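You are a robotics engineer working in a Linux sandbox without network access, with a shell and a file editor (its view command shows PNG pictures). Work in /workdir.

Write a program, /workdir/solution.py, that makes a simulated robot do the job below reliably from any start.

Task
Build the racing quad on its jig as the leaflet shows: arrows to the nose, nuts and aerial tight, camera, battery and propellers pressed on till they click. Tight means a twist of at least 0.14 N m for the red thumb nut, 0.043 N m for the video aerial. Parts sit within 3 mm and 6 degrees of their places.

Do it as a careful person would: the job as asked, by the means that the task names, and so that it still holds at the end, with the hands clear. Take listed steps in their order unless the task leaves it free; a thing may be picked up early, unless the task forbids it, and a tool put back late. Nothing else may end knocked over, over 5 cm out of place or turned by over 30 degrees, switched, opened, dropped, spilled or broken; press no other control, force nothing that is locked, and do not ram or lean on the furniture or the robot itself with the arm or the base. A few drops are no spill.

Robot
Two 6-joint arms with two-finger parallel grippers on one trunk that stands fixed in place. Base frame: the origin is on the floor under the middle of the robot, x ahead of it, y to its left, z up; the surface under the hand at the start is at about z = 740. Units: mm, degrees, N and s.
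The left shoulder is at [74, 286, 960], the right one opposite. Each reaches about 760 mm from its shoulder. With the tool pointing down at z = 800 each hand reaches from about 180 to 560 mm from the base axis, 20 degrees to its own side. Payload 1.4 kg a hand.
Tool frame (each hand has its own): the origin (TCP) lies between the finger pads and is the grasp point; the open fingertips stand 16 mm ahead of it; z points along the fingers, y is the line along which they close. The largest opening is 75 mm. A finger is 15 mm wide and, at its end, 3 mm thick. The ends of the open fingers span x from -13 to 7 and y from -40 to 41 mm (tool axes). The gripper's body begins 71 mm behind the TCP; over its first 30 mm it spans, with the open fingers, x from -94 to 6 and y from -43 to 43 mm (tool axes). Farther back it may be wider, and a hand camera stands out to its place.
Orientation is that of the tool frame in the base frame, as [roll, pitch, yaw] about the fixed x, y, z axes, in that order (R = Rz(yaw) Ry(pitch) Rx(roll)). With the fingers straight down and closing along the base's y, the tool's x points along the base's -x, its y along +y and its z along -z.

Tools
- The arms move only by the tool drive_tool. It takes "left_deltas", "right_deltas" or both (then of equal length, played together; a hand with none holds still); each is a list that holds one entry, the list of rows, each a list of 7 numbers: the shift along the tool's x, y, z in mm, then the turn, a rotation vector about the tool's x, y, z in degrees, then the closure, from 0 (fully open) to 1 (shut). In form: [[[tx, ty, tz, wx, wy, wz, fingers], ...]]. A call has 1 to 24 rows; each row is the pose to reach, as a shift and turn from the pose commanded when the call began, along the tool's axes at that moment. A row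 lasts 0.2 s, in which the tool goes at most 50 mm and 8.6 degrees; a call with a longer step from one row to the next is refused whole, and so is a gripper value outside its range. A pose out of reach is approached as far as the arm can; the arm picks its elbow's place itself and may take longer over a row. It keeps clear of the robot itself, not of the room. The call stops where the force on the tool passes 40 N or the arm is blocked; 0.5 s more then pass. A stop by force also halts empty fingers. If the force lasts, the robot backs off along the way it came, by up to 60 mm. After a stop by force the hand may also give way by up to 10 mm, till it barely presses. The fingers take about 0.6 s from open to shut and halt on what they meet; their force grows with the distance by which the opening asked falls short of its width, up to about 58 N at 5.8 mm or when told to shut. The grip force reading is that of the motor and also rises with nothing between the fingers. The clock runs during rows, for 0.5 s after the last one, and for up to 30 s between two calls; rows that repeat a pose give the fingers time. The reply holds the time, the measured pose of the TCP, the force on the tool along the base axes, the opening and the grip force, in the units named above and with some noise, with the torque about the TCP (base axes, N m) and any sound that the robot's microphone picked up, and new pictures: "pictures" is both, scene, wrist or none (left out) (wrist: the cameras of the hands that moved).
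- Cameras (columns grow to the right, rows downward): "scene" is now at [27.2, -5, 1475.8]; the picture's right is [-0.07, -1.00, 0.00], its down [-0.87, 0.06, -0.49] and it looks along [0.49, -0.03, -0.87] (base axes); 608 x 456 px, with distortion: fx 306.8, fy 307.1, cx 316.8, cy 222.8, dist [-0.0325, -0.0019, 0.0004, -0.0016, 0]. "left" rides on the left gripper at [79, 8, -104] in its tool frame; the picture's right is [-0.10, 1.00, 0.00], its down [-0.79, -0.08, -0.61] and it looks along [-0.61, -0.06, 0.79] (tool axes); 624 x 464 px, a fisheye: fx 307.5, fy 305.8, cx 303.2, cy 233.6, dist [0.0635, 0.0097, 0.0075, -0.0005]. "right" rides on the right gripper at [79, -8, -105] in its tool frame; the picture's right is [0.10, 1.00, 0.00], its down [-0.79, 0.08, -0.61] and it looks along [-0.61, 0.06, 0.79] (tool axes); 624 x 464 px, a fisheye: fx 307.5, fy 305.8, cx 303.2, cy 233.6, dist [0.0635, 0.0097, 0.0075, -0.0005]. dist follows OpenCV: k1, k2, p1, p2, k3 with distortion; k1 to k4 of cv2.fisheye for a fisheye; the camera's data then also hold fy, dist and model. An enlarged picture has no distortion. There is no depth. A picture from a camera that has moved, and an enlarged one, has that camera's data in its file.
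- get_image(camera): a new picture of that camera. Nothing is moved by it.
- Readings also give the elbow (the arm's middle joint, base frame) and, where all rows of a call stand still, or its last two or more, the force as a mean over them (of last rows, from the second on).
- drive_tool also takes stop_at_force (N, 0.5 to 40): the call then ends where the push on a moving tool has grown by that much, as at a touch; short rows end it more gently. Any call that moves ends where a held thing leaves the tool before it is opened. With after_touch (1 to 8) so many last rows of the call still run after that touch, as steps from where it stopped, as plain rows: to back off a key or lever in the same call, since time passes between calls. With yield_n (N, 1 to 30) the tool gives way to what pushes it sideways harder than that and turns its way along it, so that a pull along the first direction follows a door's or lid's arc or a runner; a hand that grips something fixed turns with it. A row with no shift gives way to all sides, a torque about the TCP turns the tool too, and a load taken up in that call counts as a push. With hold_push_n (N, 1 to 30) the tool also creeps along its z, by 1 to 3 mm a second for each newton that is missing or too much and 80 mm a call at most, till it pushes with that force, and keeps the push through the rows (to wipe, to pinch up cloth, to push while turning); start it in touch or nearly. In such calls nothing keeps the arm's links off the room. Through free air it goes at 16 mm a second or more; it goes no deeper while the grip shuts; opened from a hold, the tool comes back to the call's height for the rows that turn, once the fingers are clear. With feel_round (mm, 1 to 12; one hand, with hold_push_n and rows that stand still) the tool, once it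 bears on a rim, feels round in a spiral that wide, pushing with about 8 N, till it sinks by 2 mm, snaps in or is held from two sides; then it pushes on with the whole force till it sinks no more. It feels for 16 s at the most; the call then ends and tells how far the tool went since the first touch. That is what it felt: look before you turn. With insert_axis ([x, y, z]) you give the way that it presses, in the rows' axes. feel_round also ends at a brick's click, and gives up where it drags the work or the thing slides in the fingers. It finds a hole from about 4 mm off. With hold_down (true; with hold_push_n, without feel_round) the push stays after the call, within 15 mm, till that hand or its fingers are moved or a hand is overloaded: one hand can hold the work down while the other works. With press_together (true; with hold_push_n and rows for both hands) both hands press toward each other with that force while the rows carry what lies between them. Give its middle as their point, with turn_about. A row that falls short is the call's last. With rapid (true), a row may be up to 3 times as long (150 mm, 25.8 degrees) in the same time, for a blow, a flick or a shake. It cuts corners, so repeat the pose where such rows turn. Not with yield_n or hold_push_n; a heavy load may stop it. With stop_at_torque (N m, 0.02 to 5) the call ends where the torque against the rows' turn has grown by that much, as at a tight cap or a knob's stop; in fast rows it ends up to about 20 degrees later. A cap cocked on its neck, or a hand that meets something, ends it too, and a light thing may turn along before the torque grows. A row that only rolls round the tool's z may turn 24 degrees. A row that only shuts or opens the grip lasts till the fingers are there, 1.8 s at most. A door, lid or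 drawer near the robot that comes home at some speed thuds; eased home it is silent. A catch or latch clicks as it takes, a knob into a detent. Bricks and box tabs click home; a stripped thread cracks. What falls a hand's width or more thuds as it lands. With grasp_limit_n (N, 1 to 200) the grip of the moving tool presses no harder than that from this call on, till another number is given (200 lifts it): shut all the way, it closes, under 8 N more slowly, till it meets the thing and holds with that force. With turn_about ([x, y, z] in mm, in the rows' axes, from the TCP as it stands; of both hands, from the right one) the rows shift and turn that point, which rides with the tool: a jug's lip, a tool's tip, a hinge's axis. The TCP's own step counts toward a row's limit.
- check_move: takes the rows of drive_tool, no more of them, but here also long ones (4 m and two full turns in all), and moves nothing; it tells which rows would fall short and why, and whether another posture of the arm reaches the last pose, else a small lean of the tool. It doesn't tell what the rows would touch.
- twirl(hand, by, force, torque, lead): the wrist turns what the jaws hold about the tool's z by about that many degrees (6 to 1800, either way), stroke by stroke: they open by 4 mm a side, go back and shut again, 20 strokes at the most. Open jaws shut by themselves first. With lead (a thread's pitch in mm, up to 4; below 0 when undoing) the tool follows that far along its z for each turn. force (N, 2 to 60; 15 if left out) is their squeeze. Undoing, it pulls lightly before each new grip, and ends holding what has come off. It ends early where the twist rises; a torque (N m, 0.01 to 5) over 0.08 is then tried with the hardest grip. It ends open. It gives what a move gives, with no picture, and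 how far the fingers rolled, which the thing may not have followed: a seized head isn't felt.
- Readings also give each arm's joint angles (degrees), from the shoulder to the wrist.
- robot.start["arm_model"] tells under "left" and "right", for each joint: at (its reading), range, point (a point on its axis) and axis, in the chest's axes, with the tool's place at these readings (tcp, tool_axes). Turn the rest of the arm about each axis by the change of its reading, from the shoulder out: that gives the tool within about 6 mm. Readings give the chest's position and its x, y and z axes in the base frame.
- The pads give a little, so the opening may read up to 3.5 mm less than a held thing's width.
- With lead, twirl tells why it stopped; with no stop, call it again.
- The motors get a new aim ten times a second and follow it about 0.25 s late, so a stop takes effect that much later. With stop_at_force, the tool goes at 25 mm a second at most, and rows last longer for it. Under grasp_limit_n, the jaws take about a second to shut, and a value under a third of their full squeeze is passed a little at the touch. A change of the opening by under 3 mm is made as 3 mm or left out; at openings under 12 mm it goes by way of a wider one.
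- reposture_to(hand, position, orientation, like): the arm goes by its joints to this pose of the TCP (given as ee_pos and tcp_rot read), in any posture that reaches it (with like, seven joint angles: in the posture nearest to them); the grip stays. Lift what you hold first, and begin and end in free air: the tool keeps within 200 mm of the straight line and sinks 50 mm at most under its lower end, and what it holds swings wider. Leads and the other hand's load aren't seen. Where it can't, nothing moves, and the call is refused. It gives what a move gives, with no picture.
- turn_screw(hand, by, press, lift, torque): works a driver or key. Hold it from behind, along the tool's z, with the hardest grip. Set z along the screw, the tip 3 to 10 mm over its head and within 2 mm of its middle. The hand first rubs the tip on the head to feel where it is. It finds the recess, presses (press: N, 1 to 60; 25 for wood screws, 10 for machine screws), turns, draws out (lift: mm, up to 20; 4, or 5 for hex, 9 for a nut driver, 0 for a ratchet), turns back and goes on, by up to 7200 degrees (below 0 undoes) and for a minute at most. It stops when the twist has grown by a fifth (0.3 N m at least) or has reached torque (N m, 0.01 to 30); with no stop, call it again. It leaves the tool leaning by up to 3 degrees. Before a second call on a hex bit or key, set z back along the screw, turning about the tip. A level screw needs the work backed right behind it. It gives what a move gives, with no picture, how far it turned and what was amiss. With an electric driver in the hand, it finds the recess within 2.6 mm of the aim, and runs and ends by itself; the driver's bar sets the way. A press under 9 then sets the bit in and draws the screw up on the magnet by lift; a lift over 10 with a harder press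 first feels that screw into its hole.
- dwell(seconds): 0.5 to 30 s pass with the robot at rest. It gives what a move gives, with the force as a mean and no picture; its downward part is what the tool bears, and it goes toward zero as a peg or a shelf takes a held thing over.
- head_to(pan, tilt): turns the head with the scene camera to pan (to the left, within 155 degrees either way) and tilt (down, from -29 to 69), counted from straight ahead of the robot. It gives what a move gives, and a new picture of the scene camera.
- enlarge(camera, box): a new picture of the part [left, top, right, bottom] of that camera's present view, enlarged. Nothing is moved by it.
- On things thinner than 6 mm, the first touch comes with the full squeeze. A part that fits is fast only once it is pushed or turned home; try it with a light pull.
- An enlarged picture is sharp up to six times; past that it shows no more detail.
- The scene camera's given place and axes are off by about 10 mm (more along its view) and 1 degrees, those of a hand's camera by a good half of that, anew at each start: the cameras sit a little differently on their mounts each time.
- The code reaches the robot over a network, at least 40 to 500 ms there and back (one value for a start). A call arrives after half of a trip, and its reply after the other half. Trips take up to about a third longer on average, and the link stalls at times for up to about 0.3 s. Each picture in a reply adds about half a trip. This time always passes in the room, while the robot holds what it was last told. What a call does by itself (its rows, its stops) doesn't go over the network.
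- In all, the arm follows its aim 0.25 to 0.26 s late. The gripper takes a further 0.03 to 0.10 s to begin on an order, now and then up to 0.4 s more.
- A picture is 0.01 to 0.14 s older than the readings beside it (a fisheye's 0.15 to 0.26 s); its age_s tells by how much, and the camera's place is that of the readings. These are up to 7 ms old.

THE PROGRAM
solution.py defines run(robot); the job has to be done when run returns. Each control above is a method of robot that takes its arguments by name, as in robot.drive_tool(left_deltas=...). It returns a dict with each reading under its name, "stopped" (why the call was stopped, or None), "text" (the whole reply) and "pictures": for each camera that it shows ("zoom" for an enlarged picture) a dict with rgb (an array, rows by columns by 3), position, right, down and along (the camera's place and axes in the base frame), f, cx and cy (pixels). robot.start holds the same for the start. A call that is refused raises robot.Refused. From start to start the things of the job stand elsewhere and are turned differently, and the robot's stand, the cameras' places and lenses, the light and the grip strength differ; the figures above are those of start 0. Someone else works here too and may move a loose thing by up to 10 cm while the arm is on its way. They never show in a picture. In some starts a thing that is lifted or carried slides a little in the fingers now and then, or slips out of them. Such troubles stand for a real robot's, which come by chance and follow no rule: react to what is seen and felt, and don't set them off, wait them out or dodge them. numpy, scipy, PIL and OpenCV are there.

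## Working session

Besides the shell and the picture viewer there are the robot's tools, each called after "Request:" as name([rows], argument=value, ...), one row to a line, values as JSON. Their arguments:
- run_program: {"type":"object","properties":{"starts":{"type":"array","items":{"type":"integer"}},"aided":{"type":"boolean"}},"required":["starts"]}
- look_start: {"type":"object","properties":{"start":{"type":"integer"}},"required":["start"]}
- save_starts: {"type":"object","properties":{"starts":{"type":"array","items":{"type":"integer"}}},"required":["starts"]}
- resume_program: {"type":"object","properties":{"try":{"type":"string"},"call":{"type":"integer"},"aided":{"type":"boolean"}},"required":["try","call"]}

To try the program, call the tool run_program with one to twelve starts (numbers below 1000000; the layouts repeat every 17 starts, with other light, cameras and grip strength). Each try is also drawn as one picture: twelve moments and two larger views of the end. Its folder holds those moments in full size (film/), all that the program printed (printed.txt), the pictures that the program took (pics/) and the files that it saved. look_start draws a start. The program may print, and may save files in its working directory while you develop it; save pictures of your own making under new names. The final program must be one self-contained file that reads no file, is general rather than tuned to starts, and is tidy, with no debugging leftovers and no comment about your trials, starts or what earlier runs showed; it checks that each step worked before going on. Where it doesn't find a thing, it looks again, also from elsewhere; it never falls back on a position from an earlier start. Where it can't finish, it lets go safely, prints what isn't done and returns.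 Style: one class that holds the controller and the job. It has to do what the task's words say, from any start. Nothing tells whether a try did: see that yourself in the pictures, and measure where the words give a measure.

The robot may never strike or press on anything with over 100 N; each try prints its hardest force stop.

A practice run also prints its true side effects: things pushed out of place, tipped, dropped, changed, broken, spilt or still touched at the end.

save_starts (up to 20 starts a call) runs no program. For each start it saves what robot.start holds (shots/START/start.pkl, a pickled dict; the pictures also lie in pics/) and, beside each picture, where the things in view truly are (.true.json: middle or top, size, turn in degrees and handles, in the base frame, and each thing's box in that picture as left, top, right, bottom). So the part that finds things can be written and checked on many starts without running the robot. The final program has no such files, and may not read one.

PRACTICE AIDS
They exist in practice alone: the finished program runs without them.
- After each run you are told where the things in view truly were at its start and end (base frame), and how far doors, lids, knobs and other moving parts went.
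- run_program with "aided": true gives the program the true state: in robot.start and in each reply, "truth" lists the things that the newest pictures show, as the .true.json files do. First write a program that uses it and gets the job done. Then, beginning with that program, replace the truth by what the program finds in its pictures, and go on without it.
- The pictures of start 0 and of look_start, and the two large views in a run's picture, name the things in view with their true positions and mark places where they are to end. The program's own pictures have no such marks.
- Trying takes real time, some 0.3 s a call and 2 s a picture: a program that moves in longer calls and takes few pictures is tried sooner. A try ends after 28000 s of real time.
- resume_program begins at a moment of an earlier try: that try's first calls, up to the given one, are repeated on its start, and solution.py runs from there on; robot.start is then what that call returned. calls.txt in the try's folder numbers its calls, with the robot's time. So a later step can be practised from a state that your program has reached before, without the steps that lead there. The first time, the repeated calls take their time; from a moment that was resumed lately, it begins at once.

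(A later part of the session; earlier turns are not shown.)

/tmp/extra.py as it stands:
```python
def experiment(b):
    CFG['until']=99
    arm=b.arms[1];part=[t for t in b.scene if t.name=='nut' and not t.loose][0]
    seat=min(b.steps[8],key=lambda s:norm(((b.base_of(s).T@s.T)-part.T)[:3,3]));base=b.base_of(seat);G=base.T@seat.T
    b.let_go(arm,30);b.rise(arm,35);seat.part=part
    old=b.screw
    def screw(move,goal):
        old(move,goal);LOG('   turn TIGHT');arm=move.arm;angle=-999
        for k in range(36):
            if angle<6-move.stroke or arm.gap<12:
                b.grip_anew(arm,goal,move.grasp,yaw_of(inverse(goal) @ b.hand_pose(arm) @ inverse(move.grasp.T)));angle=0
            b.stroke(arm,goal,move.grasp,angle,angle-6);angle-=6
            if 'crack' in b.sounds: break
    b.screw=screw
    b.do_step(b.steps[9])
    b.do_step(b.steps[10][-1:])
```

```bash
cd /workdir && ls && wc -l src/*.py && cat dev/cfg.json && cat dev/extra.py && cat mk.sh
```

```text
at.sh
dev
ed
lg.sh
lq.sh
mk.sh
mont.py
old
pics
runs
shots
sm.sh
solution.py
src
src_v
start0
v
    86 src/a_geometry.py
   162 src/b_solids.py
   126 src/c_parts.py
    15 src/c_robot.py
   288 src/d_vision.py
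   125 src/e_arm.py
   311 src/f_finding.py
   366 src/g_planning.py
    24 src/g_steps.py
   759 src/h_builder.py
  2262 total
{"p":0.7}
# practice harness: drops each part once, skips most of the screwing
def experiment(b):
    global PATIENCE
    PATIENCE=4
    rng=np.random.default_rng(int(abs(b.arms[0].read[0,3])*1000)+CFG.get('seed',0));S=Record(left=None,done={},strokes=0,name=None)
    take,drive,stroke=b.take,b.drive,b.stroke
    def tk(move):
        take(move);S.name=n=move.part.name;S.left=None;S.strokes=0
        if move.final and S.done.get(n,0)<KINDS[n].count and not np.isfinite(b.height_on(move.seat,move.part)):
            S.done[n]=S.done.get(n,0)+1
            if rng.random()<CFG.get('p',1) and n not in CFG.get('spare',[]): S.left=int(rng.integers(2,46))
    def dr(arm,poses,openings=None,**o):
        if arm.held and S.left is not None and not o:
            if len(poses)>S.left:
                k=S.left;S.left=None;part=arm.held;arm.held=None;gap=arm.gap
                poses=list(poses[max(0,k-21):k+2]) if k<=21 or not drive(arm,poses[:k-21]) else list(poses[k-21:k+2])
                op=np.zeros(len(poses));op[-2:]=min(75,gap+14)
                drive(arm,poses,op);T=b.hand_pose(arm)@arm.grip
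                drive(arm,[arm.aim],0);arm.held=part;b.robot.dwell(seconds=2)
                t=b.robot.get_image(camera='scene').get('truth') or []
                w=part.name.split();LOG('DROP',part.name,'from',carry(T,part.form.middle).round(),'jig',b.jig.T[:2,3].round(),[(x['centre'],x['yaw'],x['tilt']) for x in t if all(y in x['name'] for y in w) and ('arm' in x['name'])==('arm' in w)])
                if arm.gap<max(arm.width-6,1.5): b.report_slip(arm)
                raise Trouble('still held')
            S.left-=len(poses)
        return drive(arm,poses,openings,**o)
    def st(*a,**k):
        r=stroke(*a,**k);return False,1.0
    b.take,b.drive,b.stroke=tk,dr,st
    for step in b.steps:
        try: b.do_step(step)
        except Trouble as e:
            LOG('GIVEUP',e)
            if step is b.steps[0]: return
            for s in step:
                if s.part is None: s.part=body(s.name,b.forms[s.name],b.place_of(s))
    b.withdraw()
#!/bin/bash
cd /workdir; if [ "$1" = final ]; then cat src/*.py > solution.py; else cat src/*.py dev/hook.py > solution.py; fi; python -c "import ast;ast.parse(open('solution.py').read())"
```

```bash
cd /workdir && cat src/h_builder.py
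```

```text
# ---------------------------------------------------------------- the controller and the job

OPEN, HOVER = 75.0, 40.0
SQUEEZE, FULL_SQUEEZE = 45.0, 200.0
BEARING = 10.0  # how far the command lies under what the fingertips bear on
PITCH, TWISTS = 0.75, {"nut": 0.2, "aerial": 0.12}
RESTS = {None: 0.0, "click": 2.0, "thread": 4.5}  # how high over its seat a part rests before it is made fast
CLICK_FORCES = (22, 30, 37)
HARDSHIP, PATIENCE = 12.0, 12
TRAILING = np.array([0.8, 2.0, 3.8])  # how far the hand stays behind in a descent: outward, sideways and up


class Trouble(Exception):
    """A step didn't work; it can be tried anew."""


class QuadBuilder:
    def __init__(self, robot):
        self.robot = robot
        self.forms, self.grasps, self.steps = make_forms(), make_grasps(), make_steps()
        self.scene, self.walls, self.table, self.jig, self.leaflet = [], [], None, None, None
        self.upset, self.sounds, self.last_seen, self.leads, self.moves, self.surveys = False, "", None, [], 0, 0
        self.arms = [self.make_arm(side, robot.start) for side in SIDES]

    @staticmethod
    def make_arm(side, start):
        """An arm's state; its aim is the reading at which it should come to rest under the present command."""
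        read = pose(start[side + "_ee_pos"], turn("xyz", start[side + "_tcp_rot"]))
        lens = {key: value for key, value in start["pictures"][side].items() if key != "rgb"}
        mount = inverse(read) @ camera_pose(lens)
        return Record(side=side, read=read, aim=read, lens=lens, given_mount=mount, mount=mount, opening=OPEN, gap=OPEN,
                      errors=0 * ERROR_SIZES, doubt=np.diag(ERROR_SIZES ** 2), last_look=posture_of(side, read),
                      held=None, grip=None, first_grip=None, width=0.0, parked=False, calibrated=False)

    # ------------------------------------------------------------ moving

    def note(self, reply):
        for arm in self.arms:
            arm.read = pose(reply[arm.side + "_ee_pos"], turn("xyz", reply[arm.side + "_tcp_rot"]))
            arm.gap = reply[arm.side + "_opening"]
        self.sounds += "".join(line for line in reply["text"].splitlines() if line.startswith("heard"))
        return reply

    def drive(self, arm, poses, openings=None, **options):
        """Commands the poses one after the other, a row each; gives the last reply."""
        openings = np.broadcast_to(arm.opening if openings is None else openings, len(poses))
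        arm.parked = False
        for k in range(0, len(poses), 24):
            rows = [[*step_of(inverse(arm.aim) @ T).tolist(), float(np.clip(1 - opening / OPEN, 0, 1))]
                    for T, opening in zip(poses[k:k + 24], openings[k:])]
            reply = self.note(self.robot.drive_tool(**{arm.side + "_deltas": [rows]}, **options))
            arm.aim, arm.opening = (arm.read if reply["stopped"] else poses[k + len(rows) - 1]), openings[k + len(rows) - 1]
            if arm.held and arm.gap < max(arm.width - 6, 1.5):
                self.report_slip(arm)
            if reply["stopped"]:
                break
        return reply

    def report_slip(self, arm):
        """The fingers have closed further: the part has turned in them, or is gone."""
        self.note(self.robot.dwell(seconds=1))
        part, arm.width = arm.held, arm.gap
        if arm.gap < 1.5:
            part.T, arm.held = self.held_pose(arm), None
            self.forget(part)
        raise Trouble(f"the {part.name} slipped in the fingers")

    def drive_freely(self, arm, poses, opening=None):
        stopped = self.drive(arm, poses, opening)["stopped"]
        if stopped:
            raise Trouble(f"the {arm.side} arm was stopped: {stopped}")

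    def follow(self, arm, poses, opening=None, stride=40.0):
        """Goes through the poses in free air."""
        rows = [arm.aim]
        for before, T in zip([arm.aim, *poses], poses):
            if len(line(rows[-1], T, stride)) > 1 and before is not rows[-1]:
                rows += line(rows[-1], before, stride)
                rows[-1] = before
        rows += line(rows[-1], poses[-1], stride)
        self.drive_freely(arm, rows[1:], opening)

    def hand_pose(self, arm):
        return true_tool(arm, arm.read, arm.errors)

    def set_opening(self, arm, opening, **options):
        """Moves the fingers, with the hand at ease where it is."""
        return self.drive(arm, [pose(arm.read[:3, 3], arm.aim[:3, :3])], opening, **options)

    def rise(self, arm, height):
        start = pose(self.hand_pose(arm)[:3, 3], true_tool(arm, arm.aim, arm.errors)[:3, :3])
        way = [within_reach(arm, T) if k > 0 else T for k, T in enumerate(line(start, raised(start, height + TRAILING[2]), 10))]
        self.follow(arm, list(command_for(arm, np.array(way))), stride=11)

    @staticmethod
    def around(arm, T, offsets):
        """The commands for T with these offsets: outward from the shoulder, towards the other arm and up."""
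        out = unit((T[:3, 3] - shoulder_of(arm.side)) * (1, 1, 0))
        axes = np.array([out, SIDES[arm.side] * np.cross(out, UP), UP])
        return list(command_for(arm, np.array([shifted(T, offset @ axes) for offset in np.array(offsets)])))

    def descend(self, arm, T, height, beyond=0.0):
        """Brings the hand down to T, or beyond it, at a steady pace and after a small swing.
        In this way the joints' friction and play always act alike, and the path can be repeated."""
        heights = np.r_[np.linspace(height, 0, int(height / 3.2) + 1), -np.linspace(0, beyond, int(beyond / 2.5) + 1)[1:]]
        sides = np.interp(heights, [0, height - 12, height], [0, 1, 7])
        path = [(6, 8, height + 3), (-4, 8, height + 6), *np.c_[0 * sides, sides, heights]]
        rows = self.around(arm, T, path - TRAILING)
        lead = line(arm.aim, raised(arm.aim, max(0, rows[0][2, 3] - arm.aim[2, 3])), 16)
        self.drive_freely(arm, lead[:-1] + line(lead[-1], rows[0], 25) + rows[1:])
        return arm.read[:3, 3] - command_for(arm, T)[:3, 3]

    def hover(self, arm, T, height=24):
        """Descends to T in free air, and takes up by how much the hand misses it."""
        miss = self.descend(arm, T, height)
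        arm.aim = shifted(arm.aim, miss)

    def travel(self, arm, T, opening=None):
        """Takes the hand, with what it holds, through the air to T."""
        load = carry(arm.grip, arm.held.form.edges[::5, :3]) if arm.held else []
        space = map_space([thing for thing in self.scene if thing is not arm.held], self.walls)
        way = way_between(space, arm, true_tool(arm, arm.aim, arm.errors), T, opening or arm.gap, load)
        if way is None:
            raise Trouble("no free way was found")
        self.follow(arm, list(links_of(arm.side, way)[0]), opening, 25 if arm.held else 40)

    def park(self, arm):
        if arm.parked:
            return
        goal = park_posture(arm.side)
        if self.scene:
            self.travel(arm, true_tool(arm, links_of(arm.side, goal)[0], arm.errors))
        else:
            self.follow(arm, list(links_of(arm.side, np.linspace(posture_of(arm.side, arm.aim), goal, 40))[0]))
        arm.parked = True

    def take_turn(self, arm):
        """Clears the bench for this arm."""
        for other in self.arms:
            if other is not arm:
                self.park(other)

    # ------------------------------------------------------------ looking with the head

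    def enlarged(self, camera, low, high):
        return self.robot.enlarge(camera=camera, box=[int(v) for v in (*low, *high)])["pictures"]["zoom"]

    def view_table(self, pan, tilt):
        """A sharp view of the whole table from the head, with the table's tone and outline in it."""
        for arm in self.arms:
            self.park(arm)
        lens = self.robot.head_to(pan=pan, tilt=tilt)["pictures"]["scene"]
        size = np.array(lens["rgb"].shape[1::-1])
        wide = make_view(self.enlarged("scene", (0, 0), size))
        table = table_tone(wide)
        outline = outline_of(table_patch(wide, table))
        uv = (outline - wide.centre) / wide.f * lens["f"] + (lens["cx"], lens["cy"])
        low, high, tile = np.maximum(uv.min(0) - 4, 0), np.minimum(uv.max(0) + 4, size), lens["f"] * np.array([0.495, 0.371])
        columns, rows = [np.linspace(a, b - t, int((b - a) / (t - 3)) + 1) for a, b, t in zip(low, high, tile)]
        view = make_view(stitch([self.enlarged("scene", (x, y), (x, y) + tile) for y in rows for x in columns]))
        view.table, view.outline = table, pixels(view, on_plane(wide, outline, TABLE_Z))
        label_colours(view, table, on_plane(view, view.outline, TABLE_Z))
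        return view

    def find_fixtures(self, view):
        """Finds the jig, the stands and the walls; from then on, all places count from the jig."""
        scene = []
        for name in WOODEN:
            take_stock(view, self.forms, scene, [name], [])
            if not scene or scene[-1].name != name:
                raise Trouble(f"the {name} was not found")
            view.spread = spread_of(7, 12, 1, 1)
            fit([view], scene, scene, 8)
            view.spread = None
        best_twin(view, scene[0], scene)
        for thing in scene:
            settle(thing, thing.T, level_spread(thing.T, 2.5, 0.15, 0.15, 2.5))
        self.scene, self.jig, self.table = scene, scene[0], on_plane(view, view.outline, TABLE_Z)
        self.last_seen = self.jig.T[:3, 3]
        settle(self.jig, flat(*self.jig.T[:2, 3], TABLE_Z, yaw_of(self.jig.T)), None)
        self.leaflet = find_leaflet(view, table_patch(view, view.table), self.forms["leaflet"])
        self.walls = [(middle, normal, np.inf) for middle, normal in long_edges(self.table) if 0.3 < normal[0] < 0.9]
        self.walls.append((self.leaflet.T[:3, 3], self.leaflet.T[:3, :3] @ turn("y", LEAFLET_LEAN)[:, 0], 210))

    def recognise(self, view):
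        """Lays the view on what is known, and forgets the loose parts that are no longer where they were."""
        view.spread = spread_of(7, 12, 1, 1)
        if not find_bearings(view, self.scene, 60):
            raise Trouble("the head's camera did not find its bearings")
        view.spread = None
        self.scene = [thing for thing in self.scene
                      if not thing.loose or thing.sought < 15 or thing.score > 0.5 or (thing.score > SEEN and rate(view, thing) > 0.8)]
        for thing in self.scene:
            take_pixels(view, thing)
            thing.T = thing.prior

    def survey(self, seats):
        """Looks the table over with the head's camera, each time a little differently, and finds the loose parts.
        Once the work has begun, a part for these seats that isn't plain to see is left to the hands' cameras."""
        view = self.view_table(4 * np.sin(2 * self.surveys), 58)
        labels, self.leads = view.labels.copy(), []
        self.surveys += 1
        if self.jig:
            self.recognise(view)
        else:
            self.find_fixtures(view)
        wanted = self.lacking(seats) if self.moves else []
        for part in self.find_parts(view, KINDS, False):
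            if part.name in wanted and (part.merit < 1.5 or self.over_jig(part.T[:3, 3])):
                self.forget(part)
        view.labels = labels
        for name in self.lacking(seats):
            take_explained(view, self.scene)
            self.mask_leaflet(view)
            for low, high, _ in blobs(view, KINDS[name].colour, self.forms[name])[:3]:
                ray = sight_lines(view, [(low + high) / 2])
                self.leads.append(view.T[:3, 3] + ray[0] * (trace(self.scene, view.T[:3, 3], ray)[0] - 10))

    def mask_leaflet(self, view):
        view.labels[cv2.dilate(inside(view, carry(self.leaflet.T, self.leaflet.form.edges[:, :3] * (1, 1.06, 1))), np.ones((3, 3))) > 0] = TAKEN

    def find_parts(self, view, names, fallen):
        """Adds the parts of these kinds that the view shows and the scene lacks, and gives them.
        They may stand in the rack or on a free seat."""
        self.mask_leaflet(view)
        step = next(step for step in self.steps if any(seat.part is None for seat in step))
        hints = [("sleeve", rack.T @ pose((x, 0, 6))) for rack in self.scene if rack.name == "rack" for x in (-55, 0, 55)]
        hints += [(seat.name, raised(self.place_of(seat), RESTS[seat.fastening])) for seat in step if seat.part is None and self.moves]
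        known = len(self.scene)
        take_stock(view, self.forms, self.scene, names, hints, fallen)
        for thing in self.scene[known:]:
            best_twin(view, thing, self.scene)
            settle(thing, thing.T, level_spread(thing.T, 3, *((2.5, 2.5) if thing.leaning else (0.15, 0.15)), 2.5))
            thing.loose = True
        return self.scene[known:]

    # ------------------------------------------------------------ looking with a hand

    def zoom(self, arm, points):
        """A view from the hand's camera that takes in these points."""
        local = carry(inverse(true_camera(arm, arm.read, arm.errors)), points)
        angles = np.arctan2(norm(local[:, :2]), local[:, 2])[:, None]
        centre = np.array([arm.lens["cx"], arm.lens["cy"]])
        uv = (centre + arm.lens["f"] * angles * (1 + 0.06 * angles ** 2) * unit(local[:, :2])).clip((70, 0), (550, 460))
        half = np.clip((uv.max(0) - uv.min(0)).max() / 2 + 15, 100, 225)
        middle = np.clip((uv.max(0) + uv.min(0)) / 2, half, (620 - half, 460 - half))
        picture = self.enlarged(arm.side, middle - half, middle + half)
        arm.read = camera_pose(picture) @ inverse(arm.given_mount)
        view = make_view(picture, *expect_camera(arm, arm.read))
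        view.riders = [(body("hand", hand_shape(arm.gap), None), inverse(arm.mount))]
        return view

    def find_fingers(self, arm):
        """Measures where the hand's camera sits, from the fingers in its picture."""
        hand = body("hand", hand_shape(arm.gap), self.hand_pose(arm))
        view = self.zoom(arm, carry(hand.T, hand.form.edges[:, :3]))
        hand.T, view.riders, tried = view.T @ inverse(arm.mount), [], []
        for depth in (0, -5, 5, -10, 10):
            view.T = view.prior @ pose((0, 0, depth))
            view.spread = spread_of(5, 8, 0.6, 0.6)
            lock_on(view, [hand], [], 39)
            fit([view], [hand], [], 14)
            tried.append((hand.score, inverse(hand.T) @ view.T))
        score, mount = max(tried, key=lambda trial: trial[0])
        if score < 0.5:
            raise Trouble(f"the {arm.side} fingers were not made out")
        arm.mount = mount

    def look(self, arm, points, target=None):
        """Fits the camera, the things in view and the part in the hand to a new picture around the points."""
        view = self.zoom(arm, points)
        others = [thing for thing in self.scene if thing is not arm.held]
        for thing in others:
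            thing.T, thing.score, thing.sought = thing.prior, 0.0, 0
        if arm.held:
            self.fit_held(arm, view, others)
< truncated lines 279-468 >
...       if np.isfinite(height):
            yield height
        self.lift(arm)
        if not self.line_up(arm, goal, seat.entry + 7):
            raise Trouble(f"the {seat.name} could not be lined up")
        sight = unit((self.held_pose(arm) - true_camera(arm, arm.read, arm.errors))[:3, 3])
        draws = np.random.default_rng(self.moves).normal(size=(600, 4))
        biases = 0.6 * draws[:, :3] + 1.6 * draws[:, 3:] * sight
        odds, heights, allowance = np.ones(len(biases)), [], np.zeros(3)
        lead = -0.3 * seat.lean * goal()[:3, 0]
        for _ in range(12):
            self.check_room(arm, goal())
            trailed = self.descend(arm, shifted(goal(), lead + allowance + (seat.entry + 1) * UP) @ inverse(arm.grip), 24, beyond=11)
            miss = self.miss_of(arm, goal) - lead
            if miss[2] < seat.entry - 3 and norm(miss[:2]) < 3.5:
                yield miss[2]
                self.rise(arm, seat.entry)
            else:
                heights.append(miss[2] - seat.entry)
            odds *= np.where(norm((miss - biases)[:, :2]) < 0.9, 0.15, 1)
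            weights = odds * (0.2 + np.exp(-0.5 * (np.median(heights or 0) - biases[:, 2]) ** 2))
            likeliest = biases[np.argmax((norm(biases[:, None, :2] - biases[:, :2]) < 0.9) @ weights)]
            allowance = (likeliest - trailed.clip(-3, 3)) * (1, 1, 0)
        raise Trouble(f"the {seat.name} did not go on")

    def push_home(self, arm, goal, seat, height):
        """Wiggles the part down its guides, and gives the height at which it comes to rest."""
        for depth in (7, 11, 15):
            heights = np.linspace(max(height - 9, 2 - depth), -depth, max(6, int(height / 3)))
            sways = np.linspace(4, 2, len(heights)) * 1j ** np.arange(len(heights))
            tool = goal() @ inverse(arm.grip)
            rows = self.around(arm, shifted(tool, seat.lean * goal()[:3, 0]), np.c_[sways.real, sways.imag, heights])
            self.drive_freely(arm, line(arm.aim, rows[0], 25) + rows[1:] + self.around(arm, tool, [(0, 0, -depth)]))
            height = self.miss_of(arm, goal)[2]
            if height < RESTS[seat.fastening] + 1.5:
                break
        return height

    def press(self, arm, force):
        """Presses the held part straight down and eases off again; each joint is commanded past its place by as much as it gives."""
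        posture = posture_of(arm.side, pose(arm.read[:3, 3], arm.aim[:3, :3]))
        forces = np.r_[np.arange(3, force, 3), force, force, np.arange(force - 5, 0, -5), 0]
        self.drive(arm, list(links_of(arm.side, posture + np.outer(forces, give_of(arm.side, posture, arm.grip[:3, 3])))[0]))

    def click(self, arm, height):
        """Presses ever harder till the part clicks, but only once if it seems to rest on a ledge; tells if that is all that can be done."""
        for force in CLICK_FORCES:
            if "snap" in self.sounds:
                break
            if force > CLICK_FORCES[0] and height > RESTS["click"] + 2:
                return False
            self.press(arm, force)
        return True

    def put(self, move):
        """Puts the held part on its seat and makes it fast."""
        arm, part, seat = move.arm, move.part, move.seat
        base = self.base_of(seat)
        relative = inverse(base.T) @ move.goal

        def goal():
            return base.T @ relative

        self.sounds = ""
        for height in self.landings(arm, goal, seat, self.height_on(seat, part)):
            height = self.push_home(arm, goal, seat, height)
            if seat.fastening != "click" or self.click(arm, height):
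                break
        settle(part, raised(goal(), height), spread_of(0.3, 1, 0.3, 1))
        try:
            if seat.fastening == "thread":
                self.screw(move, goal(), height)
            elif seat.fastening and "snap" not in self.sounds:
                raise Trouble(f"the {part.name} did not click")
        finally:
            self.let_go(arm, move.release)
        settle(part, goal() if seat.fastening else part.prior, part.spread)
        self.rise(arm, 35)
        self.check_seated(arm, part, goal, seat)

    def check_seated(self, arm, part, goal, seat):
        """Takes the seat as filled if the part is fast there, or is seen to lie home."""
        view = self.look(arm, self.surroundings(goal(), part.form, 25))
        found = seek(view, body(part.name, part.form, goal()), [thing for thing in self.scene if thing is not part], spread_of(0.3, 2.5, 1.5, 1), 4)
        miss = step_of(inverse(goal()) @ found.T)
        if not seat.fastening and (found.score < SEEN or miss[2] > 2.5 or norm(miss[3:]) > 4):
            settle(part, found.T, found.spread)
            raise Trouble(f"the {part.name} is not home")
        settle(part, found.T if found.score > 0.45 else goal(), spread_of(0.3, 0.3, 0.3, 1))
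        part.loose, seat.part = False, part

    def swing(self, arm, goal, hold, start, end, stride):
        """The commands that turn the hand's hold on a part about the goal's axis, from one angle to another."""
        angles = np.linspace(start, end, int(abs(end - start) / stride) + 2)
        return list(command_for(arm, np.array([goal @ flat(0, 0, 0, angle) @ hold for angle in angles])))

    def stroke(self, arm, goal, hold, start, end, **options):
        """Turns the part clockwise; tells if that was stopped, and the twist that is read at the end."""
        rows = self.swing(arm, raised(goal, -2), hold, start, end, 8.1)
        reply = self.drive(arm, line(arm.aim, rows[0], 40) + rows[1:] + rows[-1:], **options)
        return reply["stopped"], reply[arm.side + "_ft_torque"][2]

    def grip_anew(self, arm, goal, grasp, angle):
        """Lets go of a part on its thread, turns back above it and takes it again."""
        self.set_opening(arm, grasp.width + 10)
        rows = self.swing(arm, raised(goal, 26), grasp.T, angle, 0, 17)
        self.drive(arm, [raised(arm.aim, 14), rows[0], *rows], rapid=True)
        for _ in range(4):
            trailed = self.descend(arm, goal @ grasp.T, 24)
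            arm.aim = shifted(arm.aim, np.clip(trailed, -2.5, 2.5))
            if norm(trailed) < 2.5:
                break
        self.set_opening(arm, 0, grasp_limit_n=FULL_SQUEEZE)

    def screw(self, move, goal, height):
        """Turns the part down its thread, stroke by stroke, and in small steps once it bites, till two readings show it tight."""
        arm, part, grasp, wanted = move.arm, move.part, move.grasp, TWISTS[move.part.name]
        hold, angle, turned, careful, idle, twists = inverse(arm.grip), 0.0, 0.0, False, [], [0.0]
        arm.held = None
        while turned < 9 * 360:
            place = raised(goal, max(0.0, height - PITCH * turned / 360))
            if angle < 6 - move.stroke or arm.gap < grasp.width - 5:
                self.grip_anew(arm, place, grasp, angle)
                hold, angle = grasp.T, 0.0
            end = max(angle - 8 if careful else -180, -move.stroke)
            stopped, twist = self.stroke(arm, place, hold, angle, end, **({} if careful else {"stop_at_torque": 0.5 * wanted}))
            if stopped:
                end = yaw_of(inverse(goal) @ self.hand_pose(arm) @ inverse(hold))
            elif angle - end > 30:
                idle.append(twist)
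            twists.append(0.0 if stopped else twist - np.median(idle or 0.02))
            if np.mean(sorted(twists[-12:])[-2:]) > wanted:
                return
            angle, turned, careful = end, turned + angle - end, stopped or twists[-1] > 0.35 * wanted
        raise Trouble(f"the {part.name} did not get tight")

    # ------------------------------------------------------------ planning

    def base_of(self, seat):
        return seat.base.part if seat.base else self.jig

    def place_of(self, seat):
        return self.base_of(seat).T @ seat.T

    def height_on(self, seat, part):
        """How high the part sits on the seat's guides; infinite if it isn't on them."""
        misses = [step_of(inverse(self.place_of(seat)) @ T) for T in alike_poses(part.name, part.T) if part.name == seat.name]
        return min([miss[2] for miss in misses if norm(miss[:2]) < 3 and miss[2] < seat.entry - 2 and norm(miss[3:]) < 15], default=np.inf)

    def lacking(self, seats):
        """The kinds of which fewer parts are known than these seats need."""
        names = [seat.name for seat in seats]
        return [name for name in dict.fromkeys(names) if sum(part.loose and part.name == name for part in self.scene) < names.count(name)]

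    def plan(self, seats):
        """The next move towards filling one of the seats.  Parts that lie on the jig come first."""
        places = [self.place_of(seat) for seat in seats]
        space = map_space(self.scene + [body(s.name, self.forms[s.name], T) for s, T in zip(seats, places)], self.walls)
        goals = [rate_site(space, self.arms, self.grasps[s.name], alike_poses(s.name, T), s.entry + 38, s.fastening == "thread")
                 for s, T in zip(seats, places)]
        parts = [part for part in self.scene if part.loose and part.name in [seat.name for seat in seats]]
        parts = [part for part in parts if self.over_jig(part.T[:3, 3])] or parts
        for part, (seat, goal) in product(parts, zip(seats, goals)):
            move = first_move(self.arms, self.grasps[seat.name], goal, goal)
            if np.isfinite(move.cost + self.height_on(seat, part)):
                move.part, move.seat, move.start = part, seat, raised(move.goal, self.height_on(seat, part))
                return move
        space = map_space(self.scene, self.walls)
        starts = [rate_site(space, self.arms, self.grasps[part.name], alike_poses(part.name, part.T)) for part in parts]
        best = Record(cost=np.inf, hardship=np.inf)
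        for by_stops in (False, True):
            for part, start in zip(parts, starts):
                if by_stops and (best.cost < REGRASP_COST + 6 or not np.isfinite(start.costs).any()):
                    continue
                stops = self.stops_for(part) if by_stops else ()
                for seat, goal, place in zip(seats, goals, places):
                    if seat.name == part.name:
                        move = first_move(self.arms, self.grasps[part.name], start, goal, stops)
                        move.part, move.seat = part, seat
                        move.cost += (max(T[0, 3] for T in places) - place[0, 3]) / 25
                        best = min(best, move, key=lambda m: m.cost)
        if best.hardship > HARDSHIP:
            best = min([best] + [self.plan_rough(space, part) for part in parts], key=lambda m: m.hardship)
        if not np.isfinite(best.cost):
            raise Trouble(f"no way was found to move the {parts[0].name}")
        return best

    def plan_rough(self, space, part):
        """A way to get the part out of an awkward place."""
        others = map_space([thing for thing in self.scene if thing is not part], self.walls)
        move = best_drag(space, others, self.table, self.arms, self.grasps[part.name], part)
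        if move.hardship > 2 * HARDSHIP:
            move = min(move, best_pinch(space, others, self.table, self.arms, part), key=lambda m: m.hardship)
        return move

    def stops_for(self, part):
        """Rated places on the table where the part can be laid down and grasped anew."""
        space = map_space([thing for thing in self.scene if thing is not part], self.walls)
        attitudes = [(0, 0)] + (KINDS[part.name].attitudes[:3] if tilt_of(part.T) > 40 else [])
        return [rate_site(space, self.arms, self.grasps[part.name], alike_poses(part.name, T))
                for T in free_places(space, self.table, part.name, part.form, attitudes)]

    # ------------------------------------------------------------ the job

    def do_move(self, seats):
        move = self.plan(seats)
        if move.grasp is None:
            return self.drag(move)
        try:
            self.take(move)
            if move.final:
                self.put(move)
            else:
                self.lift(move.arm)
                self.lay_down(move)
        except Trouble:
            move.grasp.cost += 2
            raise

    def set_aside(self, arm):
        """Lays whatever the hand holds on a free spot of the table."""
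        space = map_space([thing for thing in self.scene if thing is not arm.held], self.walls)
        grasp = Record(T=inverse(arm.grip), width=arm.gap + 1, rough=True)
        move = best_release(space, self.table, arm, arm.held, self.held_pose(arm), grasp)
        if not np.isfinite(move.cost):
            raise Trouble(f"no place was found to lay the {arm.held.name} down")
        self.lay_down(move)

    def clear_hands(self):
        for arm in self.arms:
            if not arm.parked and arm.read[2, 3] < TABLE_Z + 150:
                self.lift(arm)
            if arm.held:
                self.set_aside(arm)

    def prepare(self, seats):
        """Gets the hands empty and the parts for these seats found."""
        if self.upset:
            self.clear_hands()
        if self.upset or self.lacking(seats):
            self.survey(seats)
        for arm in self.arms:
            if not arm.calibrated:
                self.calibrate(arm)
        if self.lacking(seats):
            self.search(seats)
        self.upset = False

    def do_step(self, step):
        """Fills the step's seats, and tries anew after a trouble while the patience lasts."""
        trouble = Trouble("it took too many moves")
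        for _ in range(PATIENCE + 4 * len(step)):
            seats = [seat for seat in step if seat.part is None]
            if not seats:
                return
            try:
                self.prepare(seats)
                self.moves += 1
                self.do_move(seats)
            except (Trouble, self.robot.Refused) as error:
                trouble, self.upset = error, True
        if any(seat.part is None for seat in step):
            raise Trouble(trouble)

    def withdraw(self):
        """Empties the hands and takes them out of the way."""
        for _ in range(3):
            try:
                self.clear_hands()
                for arm in self.arms:
                    self.park(arm)
                return
            except (Trouble, self.robot.Refused):
                continue
        for arm in self.arms:
            if arm.held:
                self.drive(arm, [raised(arm.aim, -10 * k) for k in range(1, 25)], stop_at_force=8)
                self.let_go(arm, OPEN)
                self.lift(arm)

    def run(self):
        try:
            for step in self.steps:
                self.do_step(step)
            print("The quad is built.")
        except Trouble as trouble:
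            print(f"Stopped: {trouble}. Not done:", ", ".join(seat.name for step in self.steps for seat in step if seat.part is None))
        self.withdraw()


def run(robot):
    QuadBuilder(robot).run()
```

```bash
cd /workdir && sed -n 279,470p src/h_builder.py
```

```text
        things = [thing for thing in others if in_frame(view, pixels(view, carry(thing.T, thing.form.edges[::20, :3]))).any()]
        distance = norm(np.mean(points, 0) - view.T[:3, 3])
        doubt = np.sqrt(np.trace(view.spread[:3, :3]) + np.radians(distance) ** 2 * np.trace(view.spread[3:, 3:]))
        view.placed = find_bearings(view, things, int(np.clip((1.5 * doubt + 3) * view.f / distance, 16, 120)))
        if not view.placed:
            return view
        learn_errors(arm, view)
        if target and target.score < 0.55:
            found = seek(view, target, others, target.spread + level_spread(target.T, 3, 0.3, 0.3, 3), 10)
            if found.score > target.score + 0.04:
                target.T, target.score, target.doubt = found.T, found.score, found.doubt
        for thing in things:
            if thing.loose and thing.score > (SEEN if thing is target else 0.55):
                settle(thing, thing.T, thing.doubt + level_spread(thing.T, 0.6, 0.1, 0.1, 0.6))
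            elif thing.score < SEEN or thing.loose:
                thing.T = thing.prior
        return view

    def fit_held(self, arm, view, others):
        """Measures how the part sits in the fingers, where it may have slid."""
        part, hand = arm.held, view.T @ inverse(arm.mount)
        settle(part, hand @ arm.first_grip, None)
        found = seek(view, part, others, spread_within(arm.first_grip, (0.7, 0.3, 0.7, 0.7, 1.5, 0.7)), 1)
        slid = seek(view, part, others, spread_within(arm.first_grip, (2.5, 0.4, 2.5, 1, 6, 1)), 3 if found.score > 0.6 else 12)
        if slid.score > max(found.score + 0.06, SEEN):
            found, arm.first_grip = slid, inverse(hand) @ slid.T
        part.T, part.score, part.sought, arm.grip = found.T, found.score, found.sought, inverse(hand) @ found.T
        view.riders.append((part, inverse(arm.mount) @ arm.grip))

    def calibrate(self, arm):
        """Learns the arm's errors from some looks at the jig."""
        self.park(arm)
        self.find_fingers(arm)
        self.take_turn(arm)
        middle = self.jig.T[:3, 3]
        out = unit((middle - shoulder_of(arm.side)) * (1, 1, 0))
        bearing = np.degrees(np.arctan2(out[1], out[0]))
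        for height, roll in (170, 0), (130, 45 * SIDES[arm.side]):
            place = middle + height * UP - max(30, norm((middle - shoulder_of(arm.side))[:2]) - 440) * out
            self.travel(arm, pose(place, turn("z", bearing + roll) @ DOWN @ turn("y", -10)))
            if not self.look(arm, carry(self.jig.T, 1.3 * self.jig.form.corners)).placed:
                raise Trouble(f"the {arm.side} hand's camera did not make out the jig")
        arm.calibrated = True

    def spot(self, arm, point, names):
        """Seeks parts of these kinds in a wide picture around a point."""
        view = self.look(arm, point + 100 * np.c_[CORNERS, np.zeros(4)])
        view.spread = None
        label_colours(view, table_tone(view), self.table)
        take_explained(view, self.scene)
        for thing in [rider for rider, _ in view.riders] + [thing for thing in self.scene if thing.loose and thing.name in names]:
            take_pixels(view, thing)
        self.find_parts(view, names, True)

    def search(self, seats):
        """Goes over the table with the hands' cameras till the parts for these seats are found."""
        low, high = self.table.min(0), self.table.max(0)
        grid = [np.array([x, y, TABLE_Z]) for x in (low[0] + 120, low[0] + 290) for y in np.arange(low[1] + 100, high[1], 180)]
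        grid.sort(key=lambda point: norm(point - self.last_seen))
        likely = self.leads + [self.last_seen * (1, 1, 0) + (TABLE_Z + 15) * UP]
        for point, roll in [(p, roll) for roll in (0, 70, -70) for p in likely] + [(p, 0) for p in grid]:
            arm, tool = vantage(map_space(self.scene, self.walls), self.arms, point, roll + 25 * np.sin(self.surveys))
            if arm and on_table(self.table, point, -30):
                self.take_turn(arm)
                self.travel(arm, tool, OPEN)
                self.spot(arm, point, self.lacking(seats))
                if not self.lacking(seats):
                    return
        raise Trouble(f"a {self.lacking(seats)[0]} was not found")

    # ------------------------------------------------------------ taking a part and laying it down

    @staticmethod
    def surroundings(T, form, margin):
        """Points around a part, for a picture to take in."""
        return (carry(T, form.corners)[:, None] + margin * np.c_[CORNERS, np.zeros(4)]).reshape(-1, 3)

    def forget(self, part):
        self.scene, self.last_seen = [thing for thing in self.scene if thing is not part], part.T[:3, 3]

    def approach(self, arm, part, tool, opening):
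        """Brings the hand over a pose at the part, and makes sure of the part from there."""
        self.take_turn(arm)
        self.travel(arm, raised(tool, HOVER + 20), opening)
        self.hover(arm, raised(tool, HOVER))
        view = self.look(arm, self.surroundings(part.T, part.form, 45), part)
        if part.score < SEEN:
            self.forget(part)
            self.spot(arm, self.last_seen, [part.name])
            raise Trouble(f"the {part.name} is not where it was")
        if best_twin(view, part, self.scene):
            raise Trouble(f"the {part.name} lies another way round")

    def take(self, move):
        """Closes the fingers on the part as planned."""
        arm, part, grasp = move.arm, move.part, move.grasp
        relative, planned = inverse(part.T) @ move.start @ grasp.T, carry(part.T, part.form.middle)
        self.approach(arm, part, part.T @ relative, move.opening)
        if norm(carry(part.T, part.form.middle) - planned) > 15 or tilt_of(part.T @ relative @ inverse(move.start @ grasp.T)) > 8:
            raise Trouble(f"the {part.name} has moved")
        for _ in range(4):
            trailed = self.descend(arm, part.T @ relative, HOVER)
            arm.aim = shifted(arm.aim, np.clip(trailed, -2, 2))
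            self.look(arm, self.surroundings(part.T, part.form, 10), part)
            miss = inverse(part.T @ relative) @ self.hand_pose(arm)
            if part.score < SEEN or norm(miss[:3, 3] * (1, 0.7, 1)) < 1.6:
                break
        if part.score < SEEN or norm(miss[:3, 3]) > 3.5:
            raise Trouble(f"the fingers did not get round the {part.name}")
        self.set_opening(arm, 0, grasp_limit_n=SQUEEZE)
        miss = inverse(part.T @ relative) @ self.hand_pose(arm)
        if not (arm.gap > 2 if grasp.rough else -4.5 < arm.gap - grasp.width < 2):
            self.set_opening(arm, move.opening)
            self.forget(part)
            raise Trouble(f"the {part.name} was not grasped")
        arm.held, arm.width = part, arm.gap
        arm.grip = arm.first_grip = pose_of(step_of(inverse(miss)) * (1, 0, 1, 0, 1, 0)) @ inverse(grasp.T)

    def lift(self, arm):
        """Raises the hand till what it holds is clear of the pins and studs."""
        place = self.held_pose(arm)[:3, 3] if arm.held else self.hand_pose(arm)[:3, 3]
        self.rise(arm, max(HOVER, TABLE_Z + 90 - place[2]) if self.over_jig(place) else HOVER)

    def over_jig(self, point):
        return self.jig and np.abs(carry(inverse(self.jig.T), point)[:2]).max() < 100

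    def drag(self, move):
        """Draws the part over the table with the fingertips on its top."""
        arm, part = move.arm, move.part
        middle = carry(part.T, part.form.middle)
        self.approach(arm, part, move.tool, 0)
        tool = shifted(move.tool, carry(part.T, part.form.middle) - middle)
        self.descend(arm, tool, HOVER, BEARING)
        tool = raised(tool, -BEARING - TRAILING[2])
        self.forget(part)
        self.drive_freely(arm, list(command_for(arm, np.array(line(tool, shifted(tool, move.shift + 8 * unit(move.shift)), 6)))))
        self.lift(arm)

    def held_pose(self, arm):
        return self.hand_pose(arm) @ arm.grip

    def line_up(self, arm, goal, height, margin=12):
        """Holds the part that high over its goal, which is a function as it follows the looks."""
        part = arm.held
        self.travel(arm, raised(goal() @ inverse(arm.grip), height + 25))
        for _ in range(4):
            self.hover(arm, raised(goal() @ inverse(arm.grip), height))
            view = self.look(arm, np.vstack([self.surroundings(raised(goal(), h), part.form, margin) for h in (height, 0)]))
            miss = step_of(inverse(raised(goal(), height)) @ self.held_pose(arm))
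            if norm(miss[:3]) < 3 and norm(miss[3:]) < 2:
                return view.placed and part.score > 0.15
        return False

    def check_room(self, arm, goal):
        """Makes sure that the hand can take the part to its goal, as the part now sits in the fingers."""
        space, tool = map_space([thing for thing in self.scene if thing is not arm.held], self.walls), goal @ inverse(arm.grip)
        if hand_room(space, raised(tool, 1.5)[None], arm.gap).min() < -1 or joint_room(posture_for(arm, tool)) < 0:
            raise Trouble(f"the {arm.held.name} has slid too far in the fingers")

    def let_go(self, arm, opening):
        arm.held = None
        self.set_opening(arm, opening)

    def lay_down(self, move):
        """Puts the part on the table."""
        arm, part = move.arm, move.part
        if move.grasp.rough:
            self.travel(arm, raised(move.goal @ inverse(arm.grip), 30))
        elif self.line_up(arm, lambda: move.goal, 12, 150):
            self.check_room(arm, move.goal)
        self.descend(arm, raised(move.goal @ inverse(arm.grip), -1), 24)
        place = shifted(move.goal, (self.held_pose(arm) - move.goal)[:3, 3] * (1, 1, 0))
        self.let_go(arm, move.release)
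        settle(part, place, level_spread(place, 2, 0.15, 0.15, 3))
        if move.grasp.rough or part.score < SEEN:
            self.forget(part)
        self.lift(arm)

    # ------------------------------------------------------------ seating a part

    def miss_of(self, arm, goal):
        """Looks where the held part is, from its goal."""
        if not self.look(arm, self.surroundings(self.held_pose(arm), arm.held.form, 15)).placed:
            raise Trouble("the hand's camera did not find its bearings")
        return (self.held_pose(arm) - goal())[:3, 3]

    def landings(self, arm, goal, seat, height):
        """Lowers the part again and again, and yields its height whenever it has got onto its guides.
        The pictures may mislead by a bias, most of it along the line of sight; each miss rules some biases out."""
        if np.isfinite(height):
            yield height
        self.lift(arm)
```

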